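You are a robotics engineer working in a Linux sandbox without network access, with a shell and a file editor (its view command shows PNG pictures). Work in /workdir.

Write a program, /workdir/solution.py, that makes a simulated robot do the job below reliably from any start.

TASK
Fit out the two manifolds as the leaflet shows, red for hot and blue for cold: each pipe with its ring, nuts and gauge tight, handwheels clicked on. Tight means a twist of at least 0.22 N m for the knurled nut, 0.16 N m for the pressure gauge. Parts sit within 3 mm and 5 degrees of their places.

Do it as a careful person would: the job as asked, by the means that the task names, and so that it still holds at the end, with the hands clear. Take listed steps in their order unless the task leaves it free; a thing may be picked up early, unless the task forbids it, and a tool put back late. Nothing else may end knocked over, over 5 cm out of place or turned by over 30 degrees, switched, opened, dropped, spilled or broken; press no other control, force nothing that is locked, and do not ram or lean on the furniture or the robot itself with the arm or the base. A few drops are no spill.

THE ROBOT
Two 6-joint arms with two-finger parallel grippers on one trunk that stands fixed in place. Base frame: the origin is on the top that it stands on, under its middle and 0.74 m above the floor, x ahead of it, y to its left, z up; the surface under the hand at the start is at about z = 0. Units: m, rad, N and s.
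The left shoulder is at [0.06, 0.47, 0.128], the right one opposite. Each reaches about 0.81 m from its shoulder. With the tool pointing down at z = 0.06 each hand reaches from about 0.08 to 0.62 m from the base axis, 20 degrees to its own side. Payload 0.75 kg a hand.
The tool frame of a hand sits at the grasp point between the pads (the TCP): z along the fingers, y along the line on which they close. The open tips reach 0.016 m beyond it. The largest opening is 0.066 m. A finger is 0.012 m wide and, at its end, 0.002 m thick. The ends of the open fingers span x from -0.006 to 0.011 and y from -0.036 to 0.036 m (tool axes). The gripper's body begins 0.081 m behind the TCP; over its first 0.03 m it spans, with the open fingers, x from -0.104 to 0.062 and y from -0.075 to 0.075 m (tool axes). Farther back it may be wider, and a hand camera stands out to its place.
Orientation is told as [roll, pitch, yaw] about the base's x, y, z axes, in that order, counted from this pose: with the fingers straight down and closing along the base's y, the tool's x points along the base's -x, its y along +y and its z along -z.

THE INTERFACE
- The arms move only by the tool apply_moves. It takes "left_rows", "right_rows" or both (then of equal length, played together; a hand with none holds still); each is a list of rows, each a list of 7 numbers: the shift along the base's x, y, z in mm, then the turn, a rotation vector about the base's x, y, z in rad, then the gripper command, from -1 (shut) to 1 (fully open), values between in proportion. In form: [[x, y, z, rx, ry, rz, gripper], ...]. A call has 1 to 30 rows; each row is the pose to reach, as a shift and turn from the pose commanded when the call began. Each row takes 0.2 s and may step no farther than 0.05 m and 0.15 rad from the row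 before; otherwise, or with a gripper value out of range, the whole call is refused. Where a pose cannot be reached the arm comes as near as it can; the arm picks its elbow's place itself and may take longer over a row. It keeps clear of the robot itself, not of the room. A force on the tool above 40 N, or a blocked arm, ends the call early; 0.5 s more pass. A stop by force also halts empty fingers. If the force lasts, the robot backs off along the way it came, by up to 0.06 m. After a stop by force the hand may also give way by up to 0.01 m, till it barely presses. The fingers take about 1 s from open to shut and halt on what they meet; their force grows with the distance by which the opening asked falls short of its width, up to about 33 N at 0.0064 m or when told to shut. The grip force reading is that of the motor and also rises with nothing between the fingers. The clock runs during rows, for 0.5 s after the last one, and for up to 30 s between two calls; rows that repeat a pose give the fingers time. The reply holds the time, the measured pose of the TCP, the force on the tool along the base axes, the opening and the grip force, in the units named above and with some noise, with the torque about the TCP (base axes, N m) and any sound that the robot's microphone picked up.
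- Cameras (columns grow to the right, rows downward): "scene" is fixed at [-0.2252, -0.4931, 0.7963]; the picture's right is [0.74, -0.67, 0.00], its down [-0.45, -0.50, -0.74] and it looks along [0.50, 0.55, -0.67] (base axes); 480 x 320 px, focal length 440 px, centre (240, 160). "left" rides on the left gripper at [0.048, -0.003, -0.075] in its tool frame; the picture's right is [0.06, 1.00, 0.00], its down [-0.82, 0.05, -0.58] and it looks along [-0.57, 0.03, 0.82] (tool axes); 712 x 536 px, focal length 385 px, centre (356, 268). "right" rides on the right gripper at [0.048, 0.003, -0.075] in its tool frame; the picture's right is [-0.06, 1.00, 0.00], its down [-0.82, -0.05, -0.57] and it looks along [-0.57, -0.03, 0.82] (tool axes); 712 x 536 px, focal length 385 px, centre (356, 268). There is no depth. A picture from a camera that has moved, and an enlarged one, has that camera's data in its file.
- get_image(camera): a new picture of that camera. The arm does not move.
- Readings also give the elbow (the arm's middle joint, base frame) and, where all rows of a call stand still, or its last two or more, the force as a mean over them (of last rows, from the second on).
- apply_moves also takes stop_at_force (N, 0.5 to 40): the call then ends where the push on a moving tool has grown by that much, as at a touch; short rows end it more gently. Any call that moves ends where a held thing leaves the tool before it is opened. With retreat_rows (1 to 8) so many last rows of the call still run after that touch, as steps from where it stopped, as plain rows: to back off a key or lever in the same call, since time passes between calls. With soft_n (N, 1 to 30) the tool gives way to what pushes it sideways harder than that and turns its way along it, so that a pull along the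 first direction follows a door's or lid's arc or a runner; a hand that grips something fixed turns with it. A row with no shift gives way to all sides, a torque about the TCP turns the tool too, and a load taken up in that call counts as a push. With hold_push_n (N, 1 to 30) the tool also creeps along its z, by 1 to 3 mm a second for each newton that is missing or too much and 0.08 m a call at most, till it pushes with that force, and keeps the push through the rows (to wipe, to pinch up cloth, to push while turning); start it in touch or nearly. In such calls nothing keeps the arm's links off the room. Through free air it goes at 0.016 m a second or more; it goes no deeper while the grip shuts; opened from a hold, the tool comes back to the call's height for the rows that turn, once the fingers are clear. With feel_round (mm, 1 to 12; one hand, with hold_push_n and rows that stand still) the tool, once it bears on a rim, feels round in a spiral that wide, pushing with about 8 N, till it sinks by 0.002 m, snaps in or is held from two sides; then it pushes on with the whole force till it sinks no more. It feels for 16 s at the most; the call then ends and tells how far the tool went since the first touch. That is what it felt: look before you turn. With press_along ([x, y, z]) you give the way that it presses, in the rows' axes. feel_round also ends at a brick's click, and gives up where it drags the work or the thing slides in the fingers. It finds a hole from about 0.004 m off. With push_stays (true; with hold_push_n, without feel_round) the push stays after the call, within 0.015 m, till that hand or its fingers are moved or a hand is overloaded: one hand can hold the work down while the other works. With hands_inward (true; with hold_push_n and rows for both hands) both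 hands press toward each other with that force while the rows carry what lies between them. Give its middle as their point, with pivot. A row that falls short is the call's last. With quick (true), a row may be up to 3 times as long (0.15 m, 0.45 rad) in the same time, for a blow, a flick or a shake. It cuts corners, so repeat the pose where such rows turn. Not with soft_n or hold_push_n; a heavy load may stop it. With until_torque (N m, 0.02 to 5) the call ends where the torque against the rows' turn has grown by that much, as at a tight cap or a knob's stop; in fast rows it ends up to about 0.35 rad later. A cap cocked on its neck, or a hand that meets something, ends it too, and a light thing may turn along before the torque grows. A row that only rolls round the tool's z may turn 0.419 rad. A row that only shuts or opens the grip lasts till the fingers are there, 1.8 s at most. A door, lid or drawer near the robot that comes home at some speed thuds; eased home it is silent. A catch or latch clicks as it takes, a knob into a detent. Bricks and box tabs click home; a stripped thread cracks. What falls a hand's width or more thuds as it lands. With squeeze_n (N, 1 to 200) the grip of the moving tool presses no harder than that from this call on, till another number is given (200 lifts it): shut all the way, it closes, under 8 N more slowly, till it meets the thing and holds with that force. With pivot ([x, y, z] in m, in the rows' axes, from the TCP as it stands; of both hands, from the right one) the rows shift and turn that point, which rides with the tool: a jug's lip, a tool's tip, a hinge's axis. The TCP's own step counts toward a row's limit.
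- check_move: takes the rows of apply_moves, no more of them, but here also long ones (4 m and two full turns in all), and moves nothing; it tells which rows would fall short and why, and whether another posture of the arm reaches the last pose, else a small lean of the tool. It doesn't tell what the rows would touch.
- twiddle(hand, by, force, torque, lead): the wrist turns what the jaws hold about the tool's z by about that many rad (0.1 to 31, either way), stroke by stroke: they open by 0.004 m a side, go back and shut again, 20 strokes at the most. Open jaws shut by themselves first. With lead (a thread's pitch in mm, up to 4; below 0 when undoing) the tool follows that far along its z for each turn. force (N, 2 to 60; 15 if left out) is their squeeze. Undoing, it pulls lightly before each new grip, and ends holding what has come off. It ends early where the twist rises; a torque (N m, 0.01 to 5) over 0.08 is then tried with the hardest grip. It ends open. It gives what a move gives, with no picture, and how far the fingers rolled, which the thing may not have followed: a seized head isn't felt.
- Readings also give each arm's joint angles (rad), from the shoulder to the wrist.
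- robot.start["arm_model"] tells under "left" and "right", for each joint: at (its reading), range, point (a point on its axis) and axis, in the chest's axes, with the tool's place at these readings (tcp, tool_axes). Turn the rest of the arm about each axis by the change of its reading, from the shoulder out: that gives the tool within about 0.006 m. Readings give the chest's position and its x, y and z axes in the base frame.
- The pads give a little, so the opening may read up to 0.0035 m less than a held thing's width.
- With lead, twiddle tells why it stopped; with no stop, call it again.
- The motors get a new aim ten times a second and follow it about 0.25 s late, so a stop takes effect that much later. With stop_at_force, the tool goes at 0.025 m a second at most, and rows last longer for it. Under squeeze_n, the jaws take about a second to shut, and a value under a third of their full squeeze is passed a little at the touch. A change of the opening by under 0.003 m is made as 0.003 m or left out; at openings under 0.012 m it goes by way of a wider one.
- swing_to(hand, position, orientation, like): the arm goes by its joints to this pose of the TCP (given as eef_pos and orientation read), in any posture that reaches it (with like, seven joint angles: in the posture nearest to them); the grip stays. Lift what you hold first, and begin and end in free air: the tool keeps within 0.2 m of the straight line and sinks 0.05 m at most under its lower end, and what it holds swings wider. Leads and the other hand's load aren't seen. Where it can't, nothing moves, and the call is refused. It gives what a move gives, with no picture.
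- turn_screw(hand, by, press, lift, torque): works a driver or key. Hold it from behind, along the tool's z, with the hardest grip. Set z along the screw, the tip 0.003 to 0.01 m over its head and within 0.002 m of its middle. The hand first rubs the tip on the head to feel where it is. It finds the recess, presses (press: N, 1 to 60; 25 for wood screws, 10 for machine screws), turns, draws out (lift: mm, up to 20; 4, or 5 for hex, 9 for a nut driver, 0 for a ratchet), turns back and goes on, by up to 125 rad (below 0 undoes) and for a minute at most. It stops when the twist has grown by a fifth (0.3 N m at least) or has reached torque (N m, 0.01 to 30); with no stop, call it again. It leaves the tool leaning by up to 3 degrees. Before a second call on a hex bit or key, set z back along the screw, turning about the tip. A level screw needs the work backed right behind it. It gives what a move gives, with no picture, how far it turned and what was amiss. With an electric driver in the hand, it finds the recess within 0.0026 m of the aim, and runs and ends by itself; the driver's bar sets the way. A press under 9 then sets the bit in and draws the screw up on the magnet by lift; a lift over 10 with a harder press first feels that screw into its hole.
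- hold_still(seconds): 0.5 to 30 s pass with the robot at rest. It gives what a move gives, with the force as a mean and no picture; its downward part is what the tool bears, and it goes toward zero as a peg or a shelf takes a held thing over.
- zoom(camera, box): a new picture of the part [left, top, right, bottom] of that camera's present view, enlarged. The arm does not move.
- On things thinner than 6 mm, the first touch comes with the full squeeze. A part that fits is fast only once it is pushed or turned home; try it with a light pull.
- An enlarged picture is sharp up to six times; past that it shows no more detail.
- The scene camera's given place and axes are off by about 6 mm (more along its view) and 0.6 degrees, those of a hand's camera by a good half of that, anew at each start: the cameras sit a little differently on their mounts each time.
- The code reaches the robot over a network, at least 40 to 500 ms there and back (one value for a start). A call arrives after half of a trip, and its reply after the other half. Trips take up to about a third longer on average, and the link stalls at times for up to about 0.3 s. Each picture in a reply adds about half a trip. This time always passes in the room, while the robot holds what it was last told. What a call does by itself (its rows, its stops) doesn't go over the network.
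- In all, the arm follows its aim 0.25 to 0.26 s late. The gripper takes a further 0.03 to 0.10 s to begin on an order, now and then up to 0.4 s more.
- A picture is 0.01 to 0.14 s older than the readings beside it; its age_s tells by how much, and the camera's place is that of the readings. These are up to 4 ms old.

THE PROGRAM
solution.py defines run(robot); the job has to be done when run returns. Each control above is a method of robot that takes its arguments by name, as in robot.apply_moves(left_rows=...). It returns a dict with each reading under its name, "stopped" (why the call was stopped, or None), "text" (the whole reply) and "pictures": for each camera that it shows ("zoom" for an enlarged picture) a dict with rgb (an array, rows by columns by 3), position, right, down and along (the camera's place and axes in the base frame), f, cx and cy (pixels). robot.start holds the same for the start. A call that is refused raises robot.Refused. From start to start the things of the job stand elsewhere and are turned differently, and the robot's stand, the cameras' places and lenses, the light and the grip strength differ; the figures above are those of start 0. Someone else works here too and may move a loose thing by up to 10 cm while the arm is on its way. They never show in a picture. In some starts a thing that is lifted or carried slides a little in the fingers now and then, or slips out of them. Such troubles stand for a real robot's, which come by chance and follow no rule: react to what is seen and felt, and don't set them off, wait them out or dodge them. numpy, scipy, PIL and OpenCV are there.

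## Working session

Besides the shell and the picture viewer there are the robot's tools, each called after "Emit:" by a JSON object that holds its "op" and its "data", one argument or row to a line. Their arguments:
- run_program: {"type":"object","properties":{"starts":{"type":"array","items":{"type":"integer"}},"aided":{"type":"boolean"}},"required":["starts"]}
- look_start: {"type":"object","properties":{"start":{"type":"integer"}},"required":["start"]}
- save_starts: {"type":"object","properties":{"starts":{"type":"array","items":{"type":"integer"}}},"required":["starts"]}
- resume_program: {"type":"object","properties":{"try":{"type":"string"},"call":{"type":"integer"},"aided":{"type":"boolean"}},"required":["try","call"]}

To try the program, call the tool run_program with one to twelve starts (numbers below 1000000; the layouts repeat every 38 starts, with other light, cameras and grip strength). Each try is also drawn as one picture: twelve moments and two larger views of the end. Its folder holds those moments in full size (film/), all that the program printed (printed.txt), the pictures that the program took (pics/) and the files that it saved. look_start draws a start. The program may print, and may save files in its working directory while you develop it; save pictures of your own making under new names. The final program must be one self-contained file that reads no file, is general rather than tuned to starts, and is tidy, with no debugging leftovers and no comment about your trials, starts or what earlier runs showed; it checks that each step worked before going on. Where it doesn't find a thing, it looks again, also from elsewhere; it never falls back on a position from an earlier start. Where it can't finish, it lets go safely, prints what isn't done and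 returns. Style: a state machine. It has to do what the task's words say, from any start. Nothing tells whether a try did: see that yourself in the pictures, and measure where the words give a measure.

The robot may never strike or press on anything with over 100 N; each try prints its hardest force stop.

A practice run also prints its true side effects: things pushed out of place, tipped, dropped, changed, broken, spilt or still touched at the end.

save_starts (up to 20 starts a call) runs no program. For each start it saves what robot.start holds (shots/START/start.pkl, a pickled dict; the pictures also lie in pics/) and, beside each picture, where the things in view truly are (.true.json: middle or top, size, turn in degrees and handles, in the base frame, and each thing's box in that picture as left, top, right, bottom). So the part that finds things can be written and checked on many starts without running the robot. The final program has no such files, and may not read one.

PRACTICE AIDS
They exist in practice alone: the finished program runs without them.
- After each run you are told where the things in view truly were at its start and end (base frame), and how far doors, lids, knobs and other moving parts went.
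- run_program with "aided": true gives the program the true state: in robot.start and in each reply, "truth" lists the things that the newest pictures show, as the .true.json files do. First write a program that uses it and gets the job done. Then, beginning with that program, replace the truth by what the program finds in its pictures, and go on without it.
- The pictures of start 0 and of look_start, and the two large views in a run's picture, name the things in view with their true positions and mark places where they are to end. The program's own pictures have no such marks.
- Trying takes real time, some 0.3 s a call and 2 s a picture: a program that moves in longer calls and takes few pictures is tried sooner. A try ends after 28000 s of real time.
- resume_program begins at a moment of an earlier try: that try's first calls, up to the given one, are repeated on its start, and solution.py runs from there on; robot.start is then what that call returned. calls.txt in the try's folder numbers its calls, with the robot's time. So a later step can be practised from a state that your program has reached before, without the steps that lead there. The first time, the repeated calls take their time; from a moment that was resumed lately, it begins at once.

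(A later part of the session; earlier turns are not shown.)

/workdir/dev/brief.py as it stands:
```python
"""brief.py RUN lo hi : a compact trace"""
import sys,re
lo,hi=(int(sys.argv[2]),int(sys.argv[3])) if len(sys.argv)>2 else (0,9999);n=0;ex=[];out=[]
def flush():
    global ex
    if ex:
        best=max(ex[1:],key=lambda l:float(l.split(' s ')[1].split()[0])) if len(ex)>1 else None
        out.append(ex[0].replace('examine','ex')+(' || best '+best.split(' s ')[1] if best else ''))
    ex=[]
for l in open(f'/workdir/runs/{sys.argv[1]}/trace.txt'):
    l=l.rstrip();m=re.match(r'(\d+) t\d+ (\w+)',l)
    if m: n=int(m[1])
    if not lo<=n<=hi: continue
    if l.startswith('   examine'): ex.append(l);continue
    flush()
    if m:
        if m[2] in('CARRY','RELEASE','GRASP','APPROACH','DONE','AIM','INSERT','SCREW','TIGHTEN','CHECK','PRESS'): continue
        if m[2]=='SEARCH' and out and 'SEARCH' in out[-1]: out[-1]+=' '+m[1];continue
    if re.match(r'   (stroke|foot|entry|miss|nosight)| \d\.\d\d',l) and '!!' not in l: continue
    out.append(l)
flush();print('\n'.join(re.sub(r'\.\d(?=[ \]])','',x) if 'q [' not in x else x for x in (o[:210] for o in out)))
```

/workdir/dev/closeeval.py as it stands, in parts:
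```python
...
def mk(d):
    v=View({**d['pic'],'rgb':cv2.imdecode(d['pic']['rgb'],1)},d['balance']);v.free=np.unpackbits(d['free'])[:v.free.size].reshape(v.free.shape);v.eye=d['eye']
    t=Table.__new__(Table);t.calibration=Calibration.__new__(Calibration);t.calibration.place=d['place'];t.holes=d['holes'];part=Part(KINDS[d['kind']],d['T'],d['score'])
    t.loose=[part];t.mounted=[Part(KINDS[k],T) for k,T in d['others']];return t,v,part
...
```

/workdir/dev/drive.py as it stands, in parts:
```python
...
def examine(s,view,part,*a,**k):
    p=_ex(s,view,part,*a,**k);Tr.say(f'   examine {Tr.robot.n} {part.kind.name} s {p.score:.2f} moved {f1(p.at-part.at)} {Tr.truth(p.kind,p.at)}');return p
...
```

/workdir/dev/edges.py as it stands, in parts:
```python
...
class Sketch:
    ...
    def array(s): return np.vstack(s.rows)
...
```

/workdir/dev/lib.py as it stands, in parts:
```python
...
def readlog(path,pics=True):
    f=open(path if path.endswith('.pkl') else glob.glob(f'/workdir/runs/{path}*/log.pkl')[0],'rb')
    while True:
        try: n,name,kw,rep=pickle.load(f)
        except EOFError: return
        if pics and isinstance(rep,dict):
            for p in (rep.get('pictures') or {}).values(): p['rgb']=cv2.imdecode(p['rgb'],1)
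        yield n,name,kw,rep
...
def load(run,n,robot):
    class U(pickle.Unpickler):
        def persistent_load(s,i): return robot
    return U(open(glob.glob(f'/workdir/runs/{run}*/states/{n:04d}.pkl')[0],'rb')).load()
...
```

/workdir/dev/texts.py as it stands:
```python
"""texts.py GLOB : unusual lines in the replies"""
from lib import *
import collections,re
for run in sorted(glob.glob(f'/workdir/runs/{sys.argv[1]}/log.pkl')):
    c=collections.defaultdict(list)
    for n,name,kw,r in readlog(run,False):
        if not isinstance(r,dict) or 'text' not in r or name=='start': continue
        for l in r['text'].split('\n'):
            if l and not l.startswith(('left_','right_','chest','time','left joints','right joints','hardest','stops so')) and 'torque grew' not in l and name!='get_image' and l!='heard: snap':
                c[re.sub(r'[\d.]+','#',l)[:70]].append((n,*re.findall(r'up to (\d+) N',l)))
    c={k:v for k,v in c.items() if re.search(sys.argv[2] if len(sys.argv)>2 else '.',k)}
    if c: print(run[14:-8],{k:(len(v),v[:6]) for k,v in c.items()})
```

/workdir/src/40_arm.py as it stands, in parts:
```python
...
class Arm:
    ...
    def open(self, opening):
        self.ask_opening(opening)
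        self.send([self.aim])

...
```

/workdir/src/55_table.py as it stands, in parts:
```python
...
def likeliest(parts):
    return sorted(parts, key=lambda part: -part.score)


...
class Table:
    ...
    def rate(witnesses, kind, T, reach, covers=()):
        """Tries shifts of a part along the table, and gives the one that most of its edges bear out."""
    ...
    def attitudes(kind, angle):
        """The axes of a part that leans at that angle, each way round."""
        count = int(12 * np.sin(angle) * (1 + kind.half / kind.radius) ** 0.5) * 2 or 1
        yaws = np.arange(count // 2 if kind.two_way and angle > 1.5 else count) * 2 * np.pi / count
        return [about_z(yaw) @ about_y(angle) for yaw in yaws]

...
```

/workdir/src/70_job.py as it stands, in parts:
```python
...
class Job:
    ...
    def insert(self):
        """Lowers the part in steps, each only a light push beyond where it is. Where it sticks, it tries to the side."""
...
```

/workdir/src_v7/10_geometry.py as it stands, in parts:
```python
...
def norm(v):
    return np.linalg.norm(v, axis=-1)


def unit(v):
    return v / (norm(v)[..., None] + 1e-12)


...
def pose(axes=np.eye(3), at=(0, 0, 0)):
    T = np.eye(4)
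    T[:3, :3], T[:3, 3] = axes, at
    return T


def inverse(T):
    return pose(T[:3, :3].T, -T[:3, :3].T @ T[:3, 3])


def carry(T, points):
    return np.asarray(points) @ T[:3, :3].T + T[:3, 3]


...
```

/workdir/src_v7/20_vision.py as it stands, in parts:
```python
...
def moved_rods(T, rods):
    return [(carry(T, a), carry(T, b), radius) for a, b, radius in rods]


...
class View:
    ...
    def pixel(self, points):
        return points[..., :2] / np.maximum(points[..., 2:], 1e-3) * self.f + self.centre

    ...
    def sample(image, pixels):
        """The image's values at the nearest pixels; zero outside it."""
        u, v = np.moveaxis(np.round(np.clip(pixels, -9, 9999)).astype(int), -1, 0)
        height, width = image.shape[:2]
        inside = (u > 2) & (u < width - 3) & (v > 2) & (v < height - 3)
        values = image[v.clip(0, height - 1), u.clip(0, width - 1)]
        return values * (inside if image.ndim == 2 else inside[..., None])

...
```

```bash
cd /workdir/dev; cat > /tmp/j.py <<'E'
import sys;sys.path.insert(0,'/workdir/dev')
from lib import *
for run,lo,hi in (('038_start209',347,380),('037_start57',0,2000)):
  for n,name,kw,rep in readlog(run,False):
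    if lo<=n<=hi and isinstance(rep,dict) and 'left_joint angles' in rep:
        j=np.array(rep['left_joint angles']);lean_=306*np.sin(-j[1])*np.sin(j[0])
        t=[l for l in rep['text'].split('\n') if 'leant' in l or 'out of reach' in l]
        if t and ('leant' in ' '.join(t) or run[2]=='8'): print(run[-3:],n,j[:3],'%.0f'%lean_,rep['left_elbow'],np.round(rep['left_eef_pos'],3),t[0][:60])
E
python /tmp/j.py
```

```text
209 347 [ 0.83 -0.46  0.  ] 100 [0.0071, 0.528, 0.4238] [0.14 0.35 0.1 ] left hand out of reach, approached as far as the arm can: ro
209 349 [ 0.83 -0.45  0.  ] 99 [0.0081, 0.5282, 0.424] [0.14 0.35 0.1 ] left hand out of reach, approached as far as the arm can: ro
209 355 [ 0.85 -0.47  0.  ] 105 [0.004, 0.5332, 0.4219] [0.14 0.36 0.09] left hand out of reach, approached as far as the arm can: ro
209 357 [ 0.85 -0.48  0.  ] 106 [0.004, 0.534, 0.4219] [0.14 0.36 0.09] left hand out of reach, approached as far as the arm can: ro
209 358 [ 0.84 -0.53  0.  ] 115 [-0.0068, 0.5447, 0.417] [0.14 0.35 0.15] the left upper arm leant on something, up to 7 N
209 359 [ 0.85 -0.53  0.  ] 116 [-0.0061, 0.5448, 0.4168] [0.14 0.35 0.14] the left upper arm leant on something, up to 46 N
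209 360 [ 0.85 -0.53  0.  ] 116 [-0.0061, 0.5448, 0.4168] [0.14 0.35 0.14] the left upper arm leant on something, up to 10 N
209 365 [ 0.85 -0.48  0.  ] 106 [0.004, 0.5339, 0.422] [0.14 0.36 0.08] left hand out of reach, approached as far as the arm can: ro
209 366 [ 0.85 -0.53  0.  ] 116 [-0.0051, 0.545, 0.417] [0.14 0.35 0.12] the left upper arm leant on something, up to 41 N
209 367 [ 0.87 -0.46  0.  ] 103 [0.009, 0.53, 0.4241] [0.16 0.33 0.15] the left upper arm leant on something, up to 6 N
209 371 [ 0.84 -0.45  0.  ] 100 [0.0079, 0.528, 0.4241] [0.14 0.36 0.08] left hand out of reach, approached as far as the arm can: ro
209 376 [ 0.84 -0.48  0.  ] 105 [0.003, 0.5339, 0.4219] [0.14 0.36 0.09] left hand out of reach, approached as far as the arm can: ro
209 378 [ 0.84 -0.48  0.  ] 106 [0.0021, 0.5349, 0.421] [0.14 0.36 0.09] left hand out of reach, approached as far as the arm can: ro
209 379 [ 0.81 -0.54  0.  ] 114 [-0.0099, 0.5441, 0.416] [0.14 0.36 0.15] the left upper arm leant on something, up to 17 N
209 380 [ 0.83 -0.53  0.  ] 115 [-0.0081, 0.5452, 0.4169] [0.14 0.35 0.14] the left upper arm leant on something, up to 34 N
t57 190 [ 1.2  -0.32  0.  ] 89 [0.047, 0.5039, 0.432] [0.12 0.32 0.06] the left upper arm leant on something, up to 38 N
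t57 195 [ 1.19 -0.5   0.  ] 135 [0.027, 0.554, 0.42] [0.12 0.32 0.16] the left upper arm leant on something, up to 36 N
t57 197 [ 1.19 -0.5   0.  ] 135 [0.0259, 0.5539, 0.4201] [0.12 0.32 0.2 ] the left upper arm leant on something, up to 37 N
t57 198 [ 1.19 -0.5   0.  ] 135 [0.0259, 0.5539, 0.4201] [0.12 0.32 0.2 ] the left upper arm leant on something, up to 37 N
t57 199 [ 0.88 -0.01  0.  ] 3 [0.0958, 0.4271, 0.4291] [0.27 0.16 0.31] the left upper arm leant on something, up to 25 N
```

```bash
cd /workdir/dev; python texts.py '03[1-8]_*' 'out of reach' | cut -c1-330 | head -40
```

```text
038_start203 {'left hand out of reach, approached as far as the arm can: row # (row #': (1, [(195,)])}
038_start209 {'left hand out of reach, approached as far as the arm can: row # (row #': (8, [(347,), (349,), (355,), (357,), (365,), (371,)])}
```

```bash
cd /workdir/dev; for r in 201 204 207; do echo == $r; python brief.py 038_start$r 40 600 | grep -v '^   left\|^   right\|   hold' | cut -c1-150 | awk '/FORCED/{buf=""} {buf=buf"\n"$0} END{print buf}' | head -32; done
```

```text
== 201

   FORCED DROP 201 [380 -71 164]
203 t480 SEARCH l
   TRUTH [('[523 220 13]', 180), ('[343 -130 17]', 90), ('[412 -110 17]', 90), ('[124 148 13]', 180)]
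207 t486 SEARCH l 212
   found nut [575 -272 16] lean 1 s 0.56
216 t511 CHOOSE r nut on the hot manifold
   ex 219 nut s 0.37 moved [-5 4 -1] T-me [5 -4 6] tilt 90 || best 0.55 moved [1 -0 -1] T-me [10 -2 -2] tilt 90
219 t541 SEARCH l 223 228
   found nut [408 -111 12] lean 3 s 0.57
232 t586 CHOOSE r nut on the hot manifold
   ex 235 nut s 0.19 moved [5 -14 1] T-me [29 -28 3] tilt 90 || best 0.41 moved [-3 1 -0] T-me [37 -30 -3] tilt 90
235 t618 SEARCH l 239 244 248
   found nut [341 -131 12] lean 3 s 0.51
252 t678 CHOOSE r nut on the hot manifold
   ex 255 nut s 0.40 moved [7 -1 -1] T-me [-6 1 5] tilt 90 || best 0.51 moved [3 1 -2] T-me [-0 -2 2] tilt 90
255 t696 SEARCH l 259 264 268
273 t757 CHOOSE r nut on the hot manifold
   ex 276 nut s 0.39 moved [9 1 0] T-me [-6 -0 3] tilt 90 || best 0.57 moved [1 2 -2] T-me [-0 -0 0] tilt 90
276 t780 SEARCH l 281 285 289
293 t840 CHOOSE r nut on the hot manifold
   ex 296 nut s 0.60 moved [1 1 1] T-me [-0 -2 -0] tilt 180 || best 0.60 moved [1 0 1] T-me [-0 -2 -0] tilt 180
299 t874 SET_DOWN l
306 t886 CHOOSE l nut on the hot manifold
   ex 308 nut s 0.89 moved [-1 0 -0] T-me [-0 0 1] tilt 180 || best 0.92 moved [1 0 -0] T-me [-0 0 1] tilt 180
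308 t893 CHOOSE l nut on the hot manifold
   ex 310 nut s 0.89 moved [0 -0 -0] T-me [-1 0 1] tilt 180 || best 0.88 moved [0 1 -0] T-me [-1 0 1] tilt 180
313 t919 SET_DOWN l
320 t932 CHOOSE l nut on the hot manifold
   ex 323 nut s 0.68 moved [0 -0 1] T-me [-0 -0 -1] tilt 90 || best 0.76 moved [-3 1 -0] T-me [3 -1 1] tilt 90
323 t942 CHOOSE l nut on the hot manifold
   ex 325 nut s 0.82 moved [2 -1 -0] T-me [0 -0 1] tilt 90 || best 0.82 moved [0 -1 -0] T-me [1 -0 0] tilt 90
== 204

   FORCED DROP 191 [122 136 125]
193 t392 SEARCH l
   found nut [159 109 16] lean 1 s 0.82
   TRUTH [('[161 112 17]', 90), ('[118 33 17]', 90), ('[457 -59 17]', 90), ('[173 -12 13]', 180)]
197 t398 CHOOSE l nut on the hot manifold
   ex 199 nut s 0.56 moved [1 3 0] T-me [0 -0 -0] tilt 90 || best 0.54 moved [-2 -1 1] T-me [-0 -4 -4] tilt 90
202 t425 SET_DOWN l
209 t435 CHOOSE l nut on the hot manifold
   ex 211 nut s 0.41 moved [0 -0 -1] T-me [-3 -0 1] tilt 90 || best 0.60 moved [-0 2 -1] T-me [-4 0 -1] tilt 90
211 t441 SEARCH l 215
   found nut [157 177 16] lean 1 s 0.57
219 t465 CHOOSE l nut on the hot manifold
   ex 221 nut s 0.70 moved [2 2 1] T-me [0 -0 -0] tilt 90 || best 0.70 moved [-1 -0 1] T-me [0 -0 -0] tilt 90
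224 t493 SET_DOWN l
231 t511 CHOOSE l nut on the hot manifold
   ex 233 nut s 0.58 moved [1 0 1] T-me [1 -1 -0] tilt 90 || best 0.63 moved [0 0 1] T-me [1 -1 -0] tilt 90
233 t517 CHOOSE l nut on the hot manifold
   ex 235 nut s 0.43 moved [-0 0 0] T-me [1 -1 -0] tilt 90 || best 0.58 moved [-5 1 -4] T-me [-2 3 1] tilt 90
235 t538 SEARCH l 239 243 247
   found nut [165 177 16] lean 1 s 0.46
251 t585 CHOOSE l nut on the hot manifold
   ex 253 nut s 0.58 moved [-0 0 0] T-me [0 -1 0] tilt 90 || best 0.64 moved [2 -0 -0] T-me [0 0 1] tilt 90
257 t618 SET_DOWN l
259 t620 LET_GO l
262 t639 SEARCH l
   found nut [322 499 12] lean 3 s 0.69
266 t645 CHOOSE l nut on the hot manifold
   ex 268 nut s 0.45 moved [-2 -1 -1] T-me [3 -0 6] tilt 90 || best 0.74 moved [0 1 -0] T-me [7 -3 0] tilt 90
268 t651 CHOOSE l nut on the hot manifold
   ex 270 nut s 0.40 moved [5 -4 0] T-me [2 1 0] tilt 90 || best 0.71 moved [-0 0 -0] T-me [2 -3 -2] tilt 90
270 t667 CHOOSE l nut on the hot manifold
== 207

   FORCED DROP 224 [177 129 132]
226 t588 SEARCH l
   found nut [96 187 12] lean 3 s 0.86
   TRUTH [('[215 166 20]', 124), ('[535 124 13]', 180), ('[97 188 13]', 180), ('[195 -81 13]', 180)]
230 t595 CHOOSE l nut on the hot manifold
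   ex 232 nut s 0.85 moved [0 -0 0] T-me [0 1 0] tilt 180 || best 0.85 moved [0 -0 0] T-me [0 1 0] tilt 180
235 t619 SET_DOWN l
242 t633 CHOOSE l nut on the hot manifold
   ex 244 nut s 0.59 moved [1 -2 -0] T-me [0 -0 0] tilt 90 || best 0.63 moved [2 -1 1] T-me [1 -3 -3] tilt 90
244 t641 CHOOSE l nut on the hot manifold
   ex 246 nut s 0.46 moved [1 0 -1] T-me [-1 -0 2] tilt 90 || best 0.66 moved [-0 -1 -0] T-me [-3 1 0] tilt 90
246 t658 CHOOSE l nut on the hot manifold
   ex 248 nut s 0.66 moved [-2 -3 0] T-me [-0 4 0] tilt 90 || best 0.69 moved [-3 -1 -0] T-me [1 -2 -2] tilt 90
248 t677 CHOOSE l nut on the hot manifold
   ex 250 nut s 0.33 moved [-4 -12 -0] T-me [3 17 1] tilt 90 || best 0.73 moved [2 -0 -0] T-me [-1 2 -3] tilt 90
250 t697 CHOOSE l nut on the hot manifold
   ex 252 nut s 0.55 moved [2 -0 -3] T-me [-1 -0 1] tilt 90 || best 0.62 moved [2 -1 -0] T-me [0 0 0] tilt 90
255 t729 SET_DOWN l
262 t740 CHOOSE l nut on the hot manifold
   ex 264 nut s 0.55 moved [3 1 -0] T-me [1 0 0] tilt 90 || best 0.56 moved [-1 -1 -0] T-me [-3 8 -2] tilt 90
267 t761 SET_DOWN l
274 t771 CHOOSE l nut on the hot manifold
   ex 276 nut s 0.59 moved [0 -0 -1] T-me [-0 0 0] tilt 90 || best 0.60 moved [-1 0 -0] T-me [-1 -3 -4] tilt 90
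279 t792 SET_DOWN l
286 t802 CHOOSE l nut on the hot manifold
   ex 288 nut s 0.62 moved [0 -0 -1] T-me [0 0 0] tilt 90 || best 0.64 moved [3 0 -1] T-me [0 0 0] tilt 90
291 t822 SET_DOWN l
298 t832 CHOOSE l nut on the hot manifold
   ex 300 nut s 0.52 moved [-0 -0 -0] T-me [0 0 1] tilt 90 || best 0.58 moved [-0 0 -0] T-me [-1 -1 -2] tilt 90
303 t855 SET_DOWN l
310 t865 CHOOSE l nut on the hot manifold
```

```bash
cd /workdir/dev; python brief.py 038_start207 235 330 | cut -c1-170 | head -70
```

```text
235 t619 SET_DOWN l
   hold 237 share 0.78 shift [0 0 -0] turn 0 T-me [2 0 -1] tilt 90
242 t633 CHOOSE l nut on the hot manifold
   left [168.8 137.4 16.5] tilt 0.23 q [-1.4 0.1 2.1 0.3 0.8 -1.3] crowd 0.1
   ex 244 nut s 0.59 moved [1 -2 -0] T-me [0 -0 0] tilt 90 || best 0.63 moved [2 -1 1] T-me [1 -3 -3] tilt 90
244 t641 CHOOSE l nut on the hot manifold
   left [170.4 135.0 16.2] tilt 0.22 q [-1.4 0.1 2.1 0.3 0.8 -1.3] crowd 0.1
   ex 246 nut s 0.46 moved [1 0 -1] T-me [-1 -0 2] tilt 90 || best 0.66 moved [-0 -1 -0] T-me [-3 1 0] tilt 90
246 t658 CHOOSE l nut on the hot manifold
   left [173.5 133.7 16.2] tilt 0.70 q [-1.4 0.6 1.5 0.3 1.7 0.3] crowd 1.1
   ex 248 nut s 0.66 moved [-2 -3 0] T-me [-0 4 0] tilt 90 || best 0.69 moved [-3 -1 -0] T-me [1 -2 -2] tilt 90
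248 t677 CHOOSE l nut on the hot manifold
   left [171.3 130.0 16.7] tilt 0.10 q [-1.2 0.2 2.1 -0.1 0.8 0.6] crowd 0.2
   ex 250 nut s 0.33 moved [-4 -12 -0] T-me [3 17 1] tilt 90 || best 0.73 moved [2 -0 -0] T-me [-1 2 -3] tilt 90
250 t697 CHOOSE l nut on the hot manifold
   left [169.9 135.9 18.5] tilt 0.26 q [-1.4 0.1 2.1 0.3 0.8 -1.4] crowd 0.1
   ex 252 nut s 0.55 moved [2 -0 -3] T-me [-1 -0 1] tilt 90 || best 0.62 moved [2 -1 -0] T-me [0 0 0] tilt 90
255 t729 SET_DOWN l
   hold 257 share 0.78 shift [1 0 -1] turn 1 T-me [0 -0 -0] tilt 92
262 t740 CHOOSE l nut on the hot manifold
   left [169.4 136.2 16.5] tilt 0.23 q [-1.3 0.1 2.2 0.1 0.6 -0.3] crowd 0.1
   ex 264 nut s 0.55 moved [3 1 -0] T-me [1 0 0] tilt 90 || best 0.56 moved [-1 -1 -0] T-me [-3 8 -2] tilt 90
267 t761 SET_DOWN l
   hold 269 share 0.80 shift [-0 0 0] turn 0 T-me [1 -0 -0] tilt 90
274 t771 CHOOSE l nut on the hot manifold
   left [167.8 137.9 16.5] tilt 0.23 q [-1.3 0.1 2.2 0.1 0.6 -0.3] crowd 0.1
   ex 276 nut s 0.59 moved [0 -0 -1] T-me [-0 0 0] tilt 90 || best 0.60 moved [-1 0 -0] T-me [-1 -3 -4] tilt 90
279 t792 SET_DOWN l
   hold 281 share 0.81 shift [0 0 -0] turn 0 T-me [0 -0 -0] tilt 89
286 t802 CHOOSE l nut on the hot manifold
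   left [168.3 138.1 16.5] tilt 0.23 q [-1.3 0.1 2.2 0.1 0.6 -0.3] crowd 0.1
   ex 288 nut s 0.62 moved [0 -0 -1] T-me [0 0 0] tilt 90 || best 0.64 moved [3 0 -1] T-me [0 0 0] tilt 90
291 t822 SET_DOWN l
   hold 293 share 0.80 shift [0 -0 -1] turn 0 T-me [0 0 -0] tilt 90
298 t832 CHOOSE l nut on the hot manifold
   left [168.3 138.3 16.5] tilt 0.23 q [-1.3 0.1 2.2 0.1 0.6 -0.3] crowd 0.1
   ex 300 nut s 0.52 moved [-0 -0 -0] T-me [0 0 1] tilt 90 || best 0.58 moved [-0 0 -0] T-me [-1 -1 -2] tilt 90
303 t855 SET_DOWN l
   hold 305 share 0.81 shift [0 0 -0] turn 0 T-me [1 -0 -0] tilt 89
310 t865 CHOOSE l nut on the hot manifold
   left [167.9 137.9 16.5] tilt 0.23 q [-1.3 0.1 2.2 0.1 0.6 -0.3] crowd 0.1
   ex 312 nut s 0.59 moved [0 -0 -1] T-me [0 0 0] tilt 90 || best 0.63 moved [4 0 -0] T-me [0 0 0] tilt 90
315 t892 SET_DOWN l
   hold 317 share 0.80 shift [-0 0 -1] turn 0 T-me [0 -0 0] tilt 89
322 t902 CHOOSE l nut on the hot manifold
   left [168.3 139.4 16.5] tilt 0.23 q [-1.3 0.1 2.2 0.1 0.6 -0.3] crowd 0.1
   ex 324 nut s 0.63 moved [0 -0 -0] T-me [0 -0 0] tilt 90 || best 0.64 moved [4 0 -0] T-me [0 -0 0] tilt 90
328 t929 SET_DOWN l
   hold 330 share 0.82 shift [-0 -0 -0] turn 0 T-me [0 -0 -0] tilt 89
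```

```bash
cd /workdir/dev; cat src/20_vision.py 2>/dev/null; cat ../src/20_vision.py; cat closeset.py closeeval.py
```

```text
# ---------------------------------------------------------------- shapes and pictures

BLUE, RED, GOLD, LIGHT, DARK, GREY, COPPER, ANY = range(8)
ROUGH = 8  # added to an edge's colour: good for finding a thing, but not for measuring where it is


def hues(rgb):
    """How much there is of each of the colours BLUE to COPPER, nearly whatever the light's strength."""
    r, g, b = np.moveaxis(rgb, -1, 0)
    total = r + g + b + 25
    light = 0.3 * np.log(total)
    blue, red = (b - r) / total, (r - g) / total
    return np.stack([blue, red, 1.5 * (g - b) / total, light, -light, -1.5 * abs(blue), 1.5 * red])


def label(rgb):
    """For each pixel, a bit for each colour that it clearly has."""
    blue, red, gold, light, _, grey, _ = hues(cv2.GaussianBlur(rgb, (0, 0), 0.7))
    light = np.exp((light - np.median(light[:180:4, ::4])) / 0.3)
    plain = grey > -0.08
    marks = [blue > 0.1, (red > 0.25) & (gold < 0.11), (gold > 0.19) & (red < 0.13), plain & (light > 0.95),
             light < 0.5 + 0.3 * plain, plain & (light > 0.4), (red > 0.115) & (gold > 0.07) & (gold > 0.3 * red)]
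    return sum(mark.astype(np.uint8) << bit for bit, mark in enumerate(marks))


def hidden(points, eye, rods, slack=0.4 * MM):
    """Which of the points the solid rods (end, end, radius) hide from the eye."""
    covered = np.zeros(len(points), bool)
    rays = eye - points
    for a, b, radius in rods:
        length = norm(b - a)
        axis = (b - a) / length
        height, climb = (points - a) @ axis, rays @ axis + 1e-12
        off, drift = points - a - height[:, None] * axis, rays - climb[:, None] * axis
        enter, leave = (slack - height) / climb, (length - slack - height) / climb
        first, last = np.maximum(np.minimum(enter, leave), 0), np.minimum(np.maximum(enter, leave), 1)
        nearest = np.clip(-(off * drift).sum(1) / ((drift * drift).sum(1) + 1e-12), first, last)
        covered |= (first < last) & (norm(off + nearest[:, None] * drift) < radius - slack)
    return covered


class Shape:
    """A thing's edges, as rows: place, tangent, the way to the side with less of a colour, that colour, and facing.

    An edge counts only from directions whose cosine with its facing is at least the facing's length.
    'blur' is how far to each side of an edge the colours are sure to be those of the thing and of its background.
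    'spins' are the turns about z from which to try a fit.
    """

    def __init__(self, blur=0.8 * MM):
        self.blur, self.spins = blur, (0,)
        self.fixed, self.sides, self.rims, self.rods = np.zeros((0, 13)), [], [], []

    @staticmethod
    def rows(places, tangents, outward, colour, facing=0):
        tangents, outward, facing = (np.broadcast_to(each, places.shape) for each in (tangents, outward, facing))
        return np.c_[places, tangents, outward, np.full(len(places), colour), facing]

    def line(self, a, b, outward, colour, count):
        places = np.linspace(a, b, 2 * count + 1)[1::2]
        self.fixed = np.r_[self.fixed, self.rows(places, unit(np.subtract(b, a)), outward, colour)]

    def circle(self, centre, axis, radius, colour, count, outward=(1, 0), facing=(0, 0)):
        """The outward direction and the facing are given as their parts along the radius and along the axis."""
        angles = (np.arange(count) + 0.5) * 2 * np.pi / count
        radial = np.c_[np.cos(angles), np.sin(angles), 0 * angles] @ align(Z, axis).T
        outward, facing = (across * radial + along * axis for across, along in (outward, facing))
        rows = self.rows(centre + radius * radial, np.cross(axis, radial), outward, colour, facing)
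        self.fixed = np.r_[self.fixed, rows]

    def panel(self, x0, x1, y0, y1, z, colour, spacing):
        corners = np.array([(x0, y0, z), (x1, y0, z), (x1, y1, z), (x0, y1, z)])
        for a, b in zip(corners, np.roll(corners, -1, 0)):
            self.line(a, b, np.cross(unit(b - a), Z), colour, int(norm(b - a) / spacing))

    def flanks(self, a, b, radius, colour, count):
        self.sides.append((np.array(a, float), np.array(b, float), radius, colour, count))

    def outline(self, low, high, radius, colour, count, bore=False, ripple=0.0):
        """What stands out against the background of a cylinder along z, or of a bore; 'ripple' gives it eight lobes."""
        angles = (np.arange(count)[:, None] + 0.5) * 2 * np.pi / count
        radial = np.cos(angles) * X + np.sin(angles) * Y
        places = radial * (radius + ripple * np.cos(8 * angles))
        walls = unit(radial + np.cross(Z, radial) * np.sin(8 * angles) * 8 * ripple / radius)
        for z, other in ((low, high), (high, low)):
            self.rims.append((places + z * Z, -walls if bore else walls, other - z, colour, bore))
        if ripple:
            self.spins = (-np.pi / 12, 0, np.pi / 12)
        elif not bore:
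            self.flanks(low * Z, high * Z, radius, colour, int(count * (high - low) / (2 * np.pi * radius)) + 1)

    def rod(self, a, b, radius):
        self.rods.append((np.array(a, float), np.array(b, float), radius))

    def edges(self, eye, rods=()):
        """The edge points that show from the eye."""
        facing = self.fixed[:, 10:]
        found = [self.fixed[((unit(eye - self.fixed[:, :3]) - facing) * facing).sum(1) >= 0]]
        for a, b, radius, colour, count in self.sides:
            axis = unit(b - a)
            toward = eye - a - axis * ((eye - a) @ axis)
            near = min(radius / (norm(toward) + 1e-9), 1)
            for side in (1, -1):
                out = near * unit(toward) + side * np.sqrt(1 - near * near) * np.cross(axis, unit(toward))
                found.append(self.rows(np.linspace(a, b, 2 * count + 1)[1::2] + radius * out, axis, out, colour))
        for places, walls, depth, colour, bore in self.rims:
            face, rays = -np.sign(depth) * Z, eye - places
            shown = (rays @ face > 0) != ((rays * walls).sum(1) > 0)
            if bore and rays[0] @ face < 0:
                shown &= norm((places + rays * depth / rays[:, 2:])[:, :2]) < norm(places[0, :2])
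            found.append(self.rows(places, np.cross(Z, walls), walls + face, colour)[shown])
        found = np.vstack(found)
        return found[~hidden(found[:, :3], eye, self.rods + list(rods))]


def moved_rods(T, rods):
    return [(carry(T, a), carry(T, b), radius) for a, b, radius in rods]


class Fit:
    """A shape's pose in the camera, what the picture tells of it, and the share of its edges that were found."""

    def __init__(self, T, certainty, found, expected):
        self.T, self.certainty, self.found, self.share = T, certainty, found, found / max(expected, 1)


class View:
    """One picture. 'free' marks the pixels that the fingers leave open."""

    def __init__(self, picture, balance=1.0):
        self.raw, self.balance = np.asarray(picture['rgb'], np.uint8), np.float32(balance)
        self.labels = label(self.rgb)
        self.f, self.centre = picture['f'], np.array([picture['cx'], picture['cy']]) - 0.5
        axes = np.array([picture['right'], picture['down'], picture['along']]).T
        self.given = pose(Rotation.from_matrix(axes).as_matrix(), picture['position'])
        self.free = np.ones(self.raw.shape[:2], np.uint8)

    @property
    def rgb(self):
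        return self.raw * self.balance

    def pixel(self, points):
        return points[..., :2] / np.maximum(points[..., 2:], 1e-3) * self.f + self.centre

    def ray(self, pixels):
        return np.concatenate([(pixels - self.centre) / self.f, np.ones(np.shape(pixels)[:-1] + (1,))], -1)

    @staticmethod
    def sample(image, pixels):
        """The image's values at the nearest pixels; zero outside it."""
        u, v = np.moveaxis(np.round(np.clip(pixels, -9, 9999)).astype(int), -1, 0)
        height, width = image.shape[:2]
        inside = (u > 2) & (u < width - 3) & (v > 2) & (v < height - 3)
        values = image[v.clip(0, height - 1), u.clip(0, width - 1)]
        return values * (inside if image.ndim == 2 else inside[..., None])

    def sees(self, pixels):
        return self.sample(self.free, pixels) > 0

    def project(self, T, edges):
        """Camera points, pixels and outward normals in the picture of edges whose frame lies at T."""
        points = carry(T, edges[:, :3])
        pixels = self.pixel(points)
        along, out = (self.pixel(points + 1e-4 * edges[:, k:k + 3] @ T[:3, :3].T) - pixels for k in (3, 6))
        normals = unit(np.c_[along[:, 1], -along[:, 0]])
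        return points, pixels, normals * np.where((normals * out).sum(1) < 0, -1, 1)[:, None]

    def probe(self, pixels, normals, colours, reach):
        """For each pixel, the offset along its normal of the best edge of its colour, and that edge's strength."""
        steps = np.arange(-np.ceil(reach) - 3, reach + 3.01, 0.5)
        places = pixels[:, None] + steps[:, None] * normals[:, None]
        aside = np.c_[-normals[:, 1], normals[:, 0]][:, None]
        lanes = np.vstack([places + k * aside for k in (-1.2, 0, 1.2)]).astype(np.float32)
        strips = cv2.remap(self.rgb, lanes, None, cv2.INTER_LINEAR, borderMode=cv2.BORDER_REPLICATE)
        strips = strips.reshape(3, len(pixels), -1, 3).mean(0)
        levels = hues(strips)
        drops = levels[..., 3:-7] - levels[..., 7:-3]
        drops = np.concatenate([drops, np.sqrt((drops[:4] ** 2).sum(0))[None]])
        rows = np.arange(len(pixels))
        drop = drops[colours.astype(int), rows]
        peaks = np.zeros_like(drop)
        peaks[:, 1:-1] = drop[:, 1:-1] * ((drop[:, 1:-1] >= drop[:, :-2]) & (drop[:, 1:-1] > drop[:, 2:]))
        best = np.argmax(np.minimum(peaks, 0.1 + 0.3 * peaks) * np.exp(-(steps[5:-5] / reach) ** 2), 1)
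        window = strips[rows[:, None], best[:, None] + np.arange(11)]
        before = window[:, :3].mean(1, keepdims=True)
        change = window[:, 8:].mean(1, keepdims=True) - before
        passed = ((window[:, 3:8] - before) * change).sum(-1) / ((change ** 2).sum(-1) + 1e-6)
        return steps[best + 5] + 1.25 - 0.5 * passed.clip(-0.1, 1.1).sum(1), peaks[rows, best]

    def fit(self, shape, T, spread, reaches=(8, 6, 4, 3, 2, 2), rods=(), start=None):
        """Fits a shape that is thought to lie at T in the camera. The columns of 'spread' are its likely nudges."""
        z = np.zeros(spread.shape[1]) if start is None else start
        for reach in reaches:
            now = T @ nudge(spread @ z)
            edges = shape.edges(inverse(now)[:3, 3], rods)
            edges = edges[edges[:, 9] < ROUGH]
            points, pixels, normals = self.project(now, edges)
            seen = self.sees(pixels) & (points[:, 2] > 0.02)
            if seen.sum() < 6:
                return Fit(T, np.zeros((6, 6)), 0, 0)
            edges, points, normals = edges[seen], points[seen], normals[seen]
            offsets, strengths = self.probe(pixels[seen], normals, edges[:, 9], reach)
            weights = np.clip(strengths / 0.06 - 0.4, 0, 1) / (1 + (offsets / (0.3 * reach)) ** 2)
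            slopes = np.c_[normals, -(normals * points[:, :2]).sum(1) / points[:, 2]] * self.f / points[:, 2:]
            slopes = slopes @ now[:3, :3]
            J = np.c_[slopes, np.cross(edges[:, :3], slopes)]
            certainty = J.T @ (J * weights[:, None])
            z = z + np.linalg.solve(spread.T @ certainty @ spread + np.eye(len(z)),
                                    1.2 * (spread.T @ (J.T @ (weights * offsets)) - z))
        return Fit(T @ nudge(spread @ z), certainty, ((abs(offsets) < 1.2) & (strengths > 0.035)).sum(), len(edges))

    def best_fit(self, shape, T, spread, rods=(), enough=0.75):
        """Fits from T, and from nudges along the spread's first two columns, until enough of the shape is found."""
        best = Fit(T, np.zeros((6, 6)), 0, 0)
        for steps in sorted(grid(*[np.arange(-2, 3) * 0.8] * 2), key=norm)[:21]:
            for spin in shape.spins:
                spun = pose(about_z(spin))
                fit = self.fit(shape, T @ spun, lever(spun.T) @ spread, rods=moved_rods(spun.T, rods),
                               start=np.r_[steps, np.zeros(spread.shape[1] - 2)])
                best = max(best, fit, key=lambda each: each.share)
            if best.share > enough:
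                break
        return best

    def paint(self, colour):
        """A map of the pixels that clearly have that colour."""
        return (self.labels >> colour) & self.free

    def match(self, shape, T, shifts, rods=()):
        """For the shape at T, and so shifted in the camera: how many of its edges show, and part their colour."""
        edges = shape.edges(inverse(T)[:3, 3], rods)
        edges = edges[edges[:, 9] != ANY]
        points, _, normals = self.project(T, edges)
        pixels = self.pixel(points + shifts[:, None])
        step = normals * (1 + shape.blur * self.f / T[2, 3])
        colours = edges[:, 9].astype(int) % ROUGH
        inner, outer = (self.sample(self.labels, pixels + side * step) >> colours for side in (-1, 1))
        shown = self.sees(pixels)
        return shown.sum(1), (shown & (inner & ~outer & 1)).sum(1)


"""closeset.py KIND RUNGLOB.. : every approach look at that kind, with the job's state and the truth -> v/close_KIND.pkl (list of run, choose call, look call)"""
from drive import *
import re
def cases(kind,globs):
    for run in sorted(sum((glob.glob(f'/workdir/runs/{g}') for g in globs),[])):
        name=os.path.basename(run);calls=[];state=None
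        for l in open(run+'/trace.txt'):
            m=re.match(r'(\d+) t\d+ (\w+)',l)
            if m:
                state=m[2];first=True
                if state=='CHOOSE': n0=int(m[1])
            m=re.match(r'   examine (\d+) (.*?) s ',l)
            if m and state=='APPROACH' and first and kind in m[2]: calls.append((n0,int(m[1])))
            if m: first=False
        want={n:n0 for n0,n in calls};last={}
        for n,nm,kw,rep in readlog(name,False):
            if nm=='apply_moves' and isinstance(rep,dict): last=rep
            if n in want and (rep.get('pictures') if isinstance(rep,dict) else None): yield name,want[n],n,last,rep
class R: n=0;last={'time':0}
def setup(case):
    name,n0,n,last,rep=case;Tr.robot=R;os.environ['S']='choose';job,st=loadjob(name,n0,R)
    side=list(rep['pictures'])[0];a=job.arm=job.arms[side=='right'];a.take(last);p=rep['pictures'][side]
    rep={**rep,'pictures':{side:{**p,'rgb':cv2.imdecode(p['rgb'],1)}}}
    class Rb:
        def get_image(s,camera): return rep
    a.robot=Rb();R.truth=rep['truth'];v=job.look();return job,v
if __name__=='__main__':
    out=[];kind=sys.argv[1]
    for case in cases(kind,sys.argv[2:]):
        try: job,v=setup(case)
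        except Exception as e: print('skip',case[:3],repr(e)[:60]);continue
        tip=carry(job.arm.tool(),PINCH);part=min((p for p in job.table.loose if kind in p.kind.name),key=lambda p:norm(p.at-tip))
        ts=[(carry(Tr.W(),t['centre']),t['tilt']) for t in R.truth if t['name']==NAME[kind]]
        true=min(ts,key=lambda t:norm(t[0]-part.at)) if ts else (np.full(3,9.),-1)
        out.append(dict(case=case[:3],pic=case[4]['pictures'][job.arm.side],balance=v.balance,free=np.packbits(v.free),eye=v.eye,T=part.T,score=part.score,kind=part.kind.name,true=true,place=job.calibration.place,holes=job.table.holes,others=[(p.kind.name,p.T) for p in job.table.loose+job.table.mounted if p is not part]))
    pickle.dump(out,open(f'/workdir/v/close_{kind}.pkl','wb'));print(len(out))
from lib import *
KINDS={k.name:k for k in [RING,NUT,GAUGE,*PIPES.values(),*WHEELS.values()]}
class O: pass
def mk(d):
    v=View({**d['pic'],'rgb':cv2.imdecode(d['pic']['rgb'],1)},d['balance']);v.free=np.unpackbits(d['free'])[:v.free.size].reshape(v.free.shape);v.eye=d['eye']
    t=Table.__new__(Table);t.calibration=Calibration.__new__(Calibration);t.calibration.place=d['place'];t.holes=d['holes'];part=Part(KINDS[d['kind']],d['T'],d['score'])
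    t.loose=[part];t.mounted=[Part(KINDS[k],T) for k,T in d['others']];return t,v,part
if __name__=='__main__':
    D=pickle.load(open(f'/workdir/v/close_{sys.argv[1]}.pkl','rb'));ims=[];G={}
    for d in D:
        t,v,part=mk(d);f=t.identify(v,part);at,tl=d['true'];err=(at-f.at)*1000;da=abs(np.degrees(lean(f.axis))-tl)
        real=norm(at-part.at)<.025;good=norm(err)<4 and da<12
        G.setdefault(('junk' if not real else int(round(tl/30)*30)),[]).append((f.score,good))
        if real and not(good and f.score>.52) or not real and f.score>.42:
            print(d['case'],'prior %.0f'%np.degrees(lean(part.axis)),'true',tl,'found %.0f s %.2f'%(np.degrees(lean(f.axis)),f.score),err.round(0))
            c=v.pixel(carry(inverse(v.eye),part.at)).astype(int);im=np.pad(show(v,[(f.kind.shape,inverse(v.eye)@f.T)]),((200,200),(200,200),(0,0)));r=int(part.kind.radius*6000)
            ims.append(cv2.resize(im[c[1]+200-r:c[1]+200+r,c[0]+200-r:c[0]+200+r],(340,340),interpolation=cv2.INTER_CUBIC))
    for k,g in G.items(): g=np.array(g);print(k,len(g),'good',int(g[:,1].sum()),'scores',np.percentile(g[:,0],[0,20,50,100]))
    if ims: sheet(ims[:12],4)
```

```bash
cd /workdir/dev; (time python closeset.py nut '038_*' '036_*' ) 2>&1 | tail -5; (time python closeset.py gauge '038_*' '036_*' '037_start18') 2>&1 | tail -5
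```

```text
107

real	0m39.049s
user	0m36.898s
sys	0m1.826s
120

real	0m36.184s
user	0m34.080s
sys	0m1.835s
```

```bash
cd /workdir/dev; (time python closeeval.py nut) 2>&1 | tail -50
```

```text
Still running in the background as job /tmp/bash_jobs.1000/92dcecb09737 (pid 11878).
```

```bash
cat /tmp/bash_jobs.1000/92dcecb09737/stdout
```

```text
('038_start201', 166, 169) prior 180 true 90 found 180 s 0.31 [-12.  -2.   4.]
('038_start201', 216, 219) prior 180 true 90 found 180 s 0.31 [ 6. -4.  6.]
('038_start201', 252, 255) prior 180 true 90 found 180 s 0.34 [-6.  2.  6.]
('038_start201', 273, 276) prior 180 true 90 found 180 s 0.33 [-7. -1.  4.]
('038_start201', 306, 308) prior 180 true -1 found 180 s 0.88 [8836. 8787. 8988.]
('038_start201', 308, 310) prior 180 true -1 found 180 s 0.83 [8836. 8787. 8988.]
('038_start201', 320, 323) prior 90 true 90 found 87 s 0.72 [ 4. -1.  1.]
('038_start201', 368, 370) prior 90 true 90 found 85 s 0.62 [-4.  0.  1.]
('038_start201', 370, 372) prior 85 true 90 found 95 s 0.76 [ 3.  4. -2.]
('038_start201', 372, 374) prior 95 true 90 found 95 s 0.63 [-4. -2. -1.]
('038_start201', 374, 376) prior 95 true 90 found 50 s 0.71 [ 3.  2. -3.]
('038_start201', 376, 378) prior 50 true 90 found 88 s 0.76 [ 0.  4. -0.]
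('038_start201', 378, 380) prior 88 true 90 found 100 s 0.68 [ 3.  4. -0.]
('038_start201', 380, 382) prior 100 true 90 found 89 s 0.65 [ 2. -3. -3.]
('038_start201', 382, 384) prior 89 true 90 found 79 s 0.66 [-3. -4. -4.]
('038_start201', 384, 386) prior 79 true 90 found 82 s 0.46 [ 3.  0. -3.]
('038_start204', 197, 199) prior 90 true 90 found 87 s 0.50 [ 0. -0. -0.]
('038_start204', 209, 211) prior 90 true 90 found 88 s 0.35 [-4. -0.  1.]
('038_start204', 231, 233) prior 90 true 90 found 99 s 0.52 [ 1. -1. -1.]
('038_start204', 233, 235) prior 99 true 90 found 95 s 0.37 [ 1. -1. -1.]
('038_start204', 251, 253) prior 90 true 90 found 98 s 0.52 [ 1. -1.  0.]
('038_start204', 266, 268) prior 180 true 90 found 87 s 0.70 [ 7. -3.  1.]
('038_start204', 268, 270) prior 87 true 90 found 110 s 0.61 [ 2. -4. -2.]
('038_start204', 270, 272) prior 110 true 90 found 108 s 0.68 [ 4. -2. -2.]
('038_start204', 280, 283) prior 90 true 90 found 57 s 0.66 [ 3. -1. -3.]
('038_start204', 283, 286) prior 57 true 90 found 44 s 0.61 [ 4. -4. -3.]
('038_start204', 286, 289) prior 44 true 90 found 46 s 0.62 [ 1.  5. -0.]
('038_start204', 294, 296) prior 88 true 90 found 50 s 0.64 [ 2.  4. -1.]
('038_start204', 296, 299) prior 50 true 90 found 131 s 0.64 [ 2. -2. -3.]
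('038_start204', 299, 301) prior 131 true 90 found 126 s 0.65 [ 4. -1. -4.]
('038_start204', 326, 328) prior 93 true 90 found 88 s 0.64 [ 1.  0. -4.]
('038_start207', 246, 248) prior 86 true 90 found 97 s 0.60 [-1.  5.  0.]
('038_start207', 250, 252) prior 88 true 90 found 88 s 0.49 [-1. -1.  2.]
('038_start207', 262, 264) prior 90 true 90 found 90 s 0.49 [1. 0. 1.]
('038_start207', 298, 300) prior 90 true 90 found 91 s 0.46 [1. 0. 1.]
('038_start207', 335, 337) prior 90 true 90 found 90 s 0.47 [-0.  0.  1.]
('038_start207', 412, 414) prior 90 true 90 found 90 s 0.52 [ 1. -0.  0.]
('038_start207', 448, 450) prior 90 true 90 found 89 s 0.41 [-1.  0.  2.]
('038_start207', 458, 460) prior 90 true 90 found 89 s 0.33 [-2. -1. -0.]
0 31 good 31 scores [0.65 0.8  0.85 0.95]
90 69 good 44 scores [0.31 0.51 0.61 0.8 ]
junk 4 good 0 scores [0.   0.08 0.48 0.88]
180 3 good 3 scores [0.54 0.64 0.79 0.81]

real	12m40.665s
user	12m27.317s
sys	0m2.140s
```

View /workdir/v/a.png

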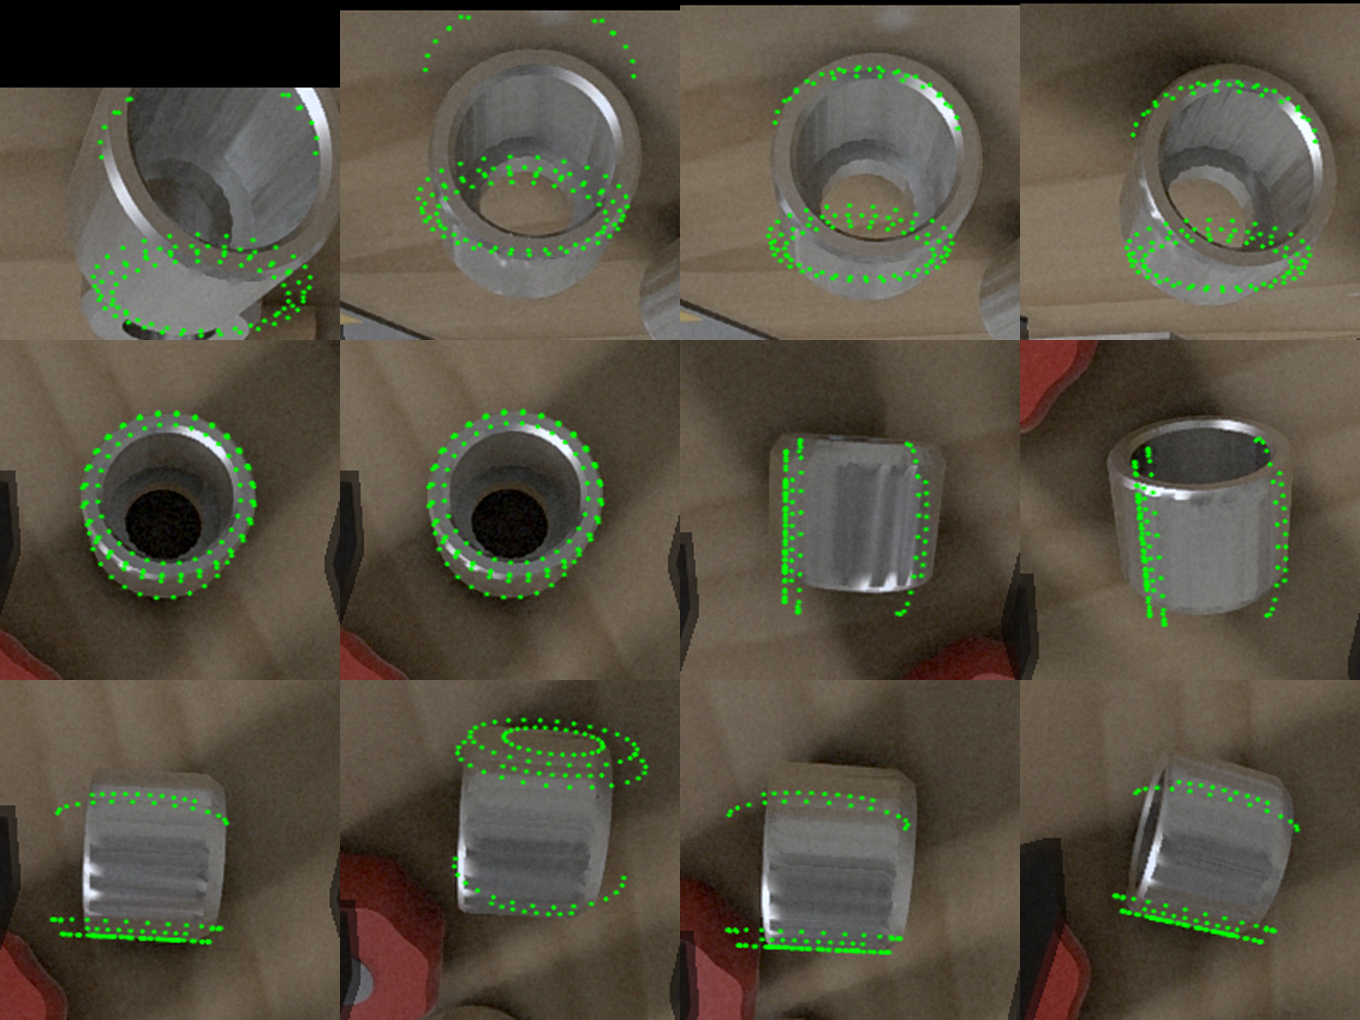

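```bash
cd /workdir/dev; cat ed.py; cat ../src/10_geometry.py | head -60; cat > nutcache.py <<'E'
"""caches the guesses of identify for the close set"""
from closeeval import *
def streak(view,kind,T):
    eye=carry(inverse(T),view.eye[:3,3]);toward=np.arctan2(eye[1],eye[0])+np.linspace(-.8,.8,17)
    pts=np.array([[(kind.radius*np.cos(a),kind.radius*np.sin(a),z) for a in toward] for z in np.linspace(-.6,.6,9)*kind.half])
    px=view.pixel(carry(inverse(view.eye)@T,pts));v=np.log(view.sample(cv2.blur(view.rgb,(3,3)),px).sum(-1)+25)
    return v.std(0).mean(),v.std(1).mean(),v.std(),norm(unit(eye)[:2])
def ex(t,view,part,reach):
    rods=[rod for rod in t.rods(part) if norm(rod[0]+rod[1]-2*part.at)>.02]
    rough=t.rate([(1.5,view)],part.kind,part.T,reach,moved_rods(inverse(part.T),rods));f=t.examine(view,part,reach)
    return dict(T=f.T,rough=rough.score,share=2*f.score-rough.score,streak=streak(view,part.kind,f.T))
if __name__=='__main__':
    D=pickle.load(open('/workdir/v/close_nut.pkl','rb'));k=int(sys.argv[1]);out={}
    for i,d in enumerate(D):
        if i%2!=k or (d['true'][1]==0 and i%8>1): continue
        t,v,part=mk(d);kind=part.kind;G=[('prior',0,ex(t,v,part,.015))]
        for way in kind.rests:
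            tries=likeliest([t.rate([(1.5,v)],kind,pose(axes,(*part.at[:2],way.height)),.015) for axes in t.attitudes(kind,way.angle)])
            G+=[(round(np.degrees(way.angle)),r,ex(t,v,g,.005)) for r,g in enumerate(tries) if r<16]
        out[i]=G
    pickle.dump(out,open(f'/workdir/v/nutcache{k}.pkl','wb'))
E
(python nutcache.py 0 & python nutcache.py 1; wait) 2>&1 | tail
```

```text
V,F,P,A,S,T,L,J=['/workdir/src/'+n+'.py' for n in '20_vision 30_fixture 35_parts 40_arm 50_survey 55_table 60_plan 70_job'.split()]
def sub(path, old, new):
    s=open(path).read()
    assert s.count(old)==1, (path, old[:70], s.count(old))
    open(path,'w').write(s.replace(old,new))
def between(path, a, b, new):
    s=open(path).read()
    assert s.count(a)==1,(a,s.count(a))
    i=s.index(a);j=s.index(b,i+len(a))
    open(path,'w').write(s[:i]+new+s[j:])
"""Fits out the two manifolds: pipes, rings, nuts, handwheels and last the gauge.

The hand cameras find the manifold plate, which also serves to calibrate the arms, and then the loose parts.
A state machine brings each part to its seat and checks it there. Lengths are in m, angles in rad, forces in N.
"""
import collections
import functools
import itertools

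import cv2
import numpy as np
from scipy.spatial.transform import Rotation

MM = 0.001
X, Y, Z = np.eye(3)
DOWN = np.diag([-1.0, 1.0, -1.0])
SPINS = np.arange(0, 2 * np.pi, np.pi / 12)
CIRCLE = np.outer(np.cos(SPINS), X) + np.outer(np.sin(SPINS), Y)


# ---------------------------------------------------------------- geometry

def norm(v):
    return np.linalg.norm(v, axis=-1)


def unit(v):
    return v / (norm(v)[..., None] + 1e-12)


def wrap(angle):
    return (angle + np.pi) % (2 * np.pi) - np.pi


def about_z(angle):
    c, s = np.cos(angle), np.sin(angle)
    return np.array([[c, -s, 0], [s, c, 0], [0, 0, 1]])


def about_y(angle):
    c, s = np.cos(angle), np.sin(angle)
    return np.array([[c, 0, s], [0, 1, 0], [-s, 0, c]])


def turn(vector):
    return Rotation.from_rotvec(vector).as_matrix()


def rotvec(matrix):
    return Rotation.from_matrix(matrix).as_rotvec()


def pose(axes=np.eye(3), at=(0, 0, 0)):
    T = np.eye(4)
    T[:3, :3], T[:3, 3] = axes, at
    return T


def inverse(T):
    return pose(T[:3, :3].T, -T[:3, :3].T @ T[:3, 3])
```

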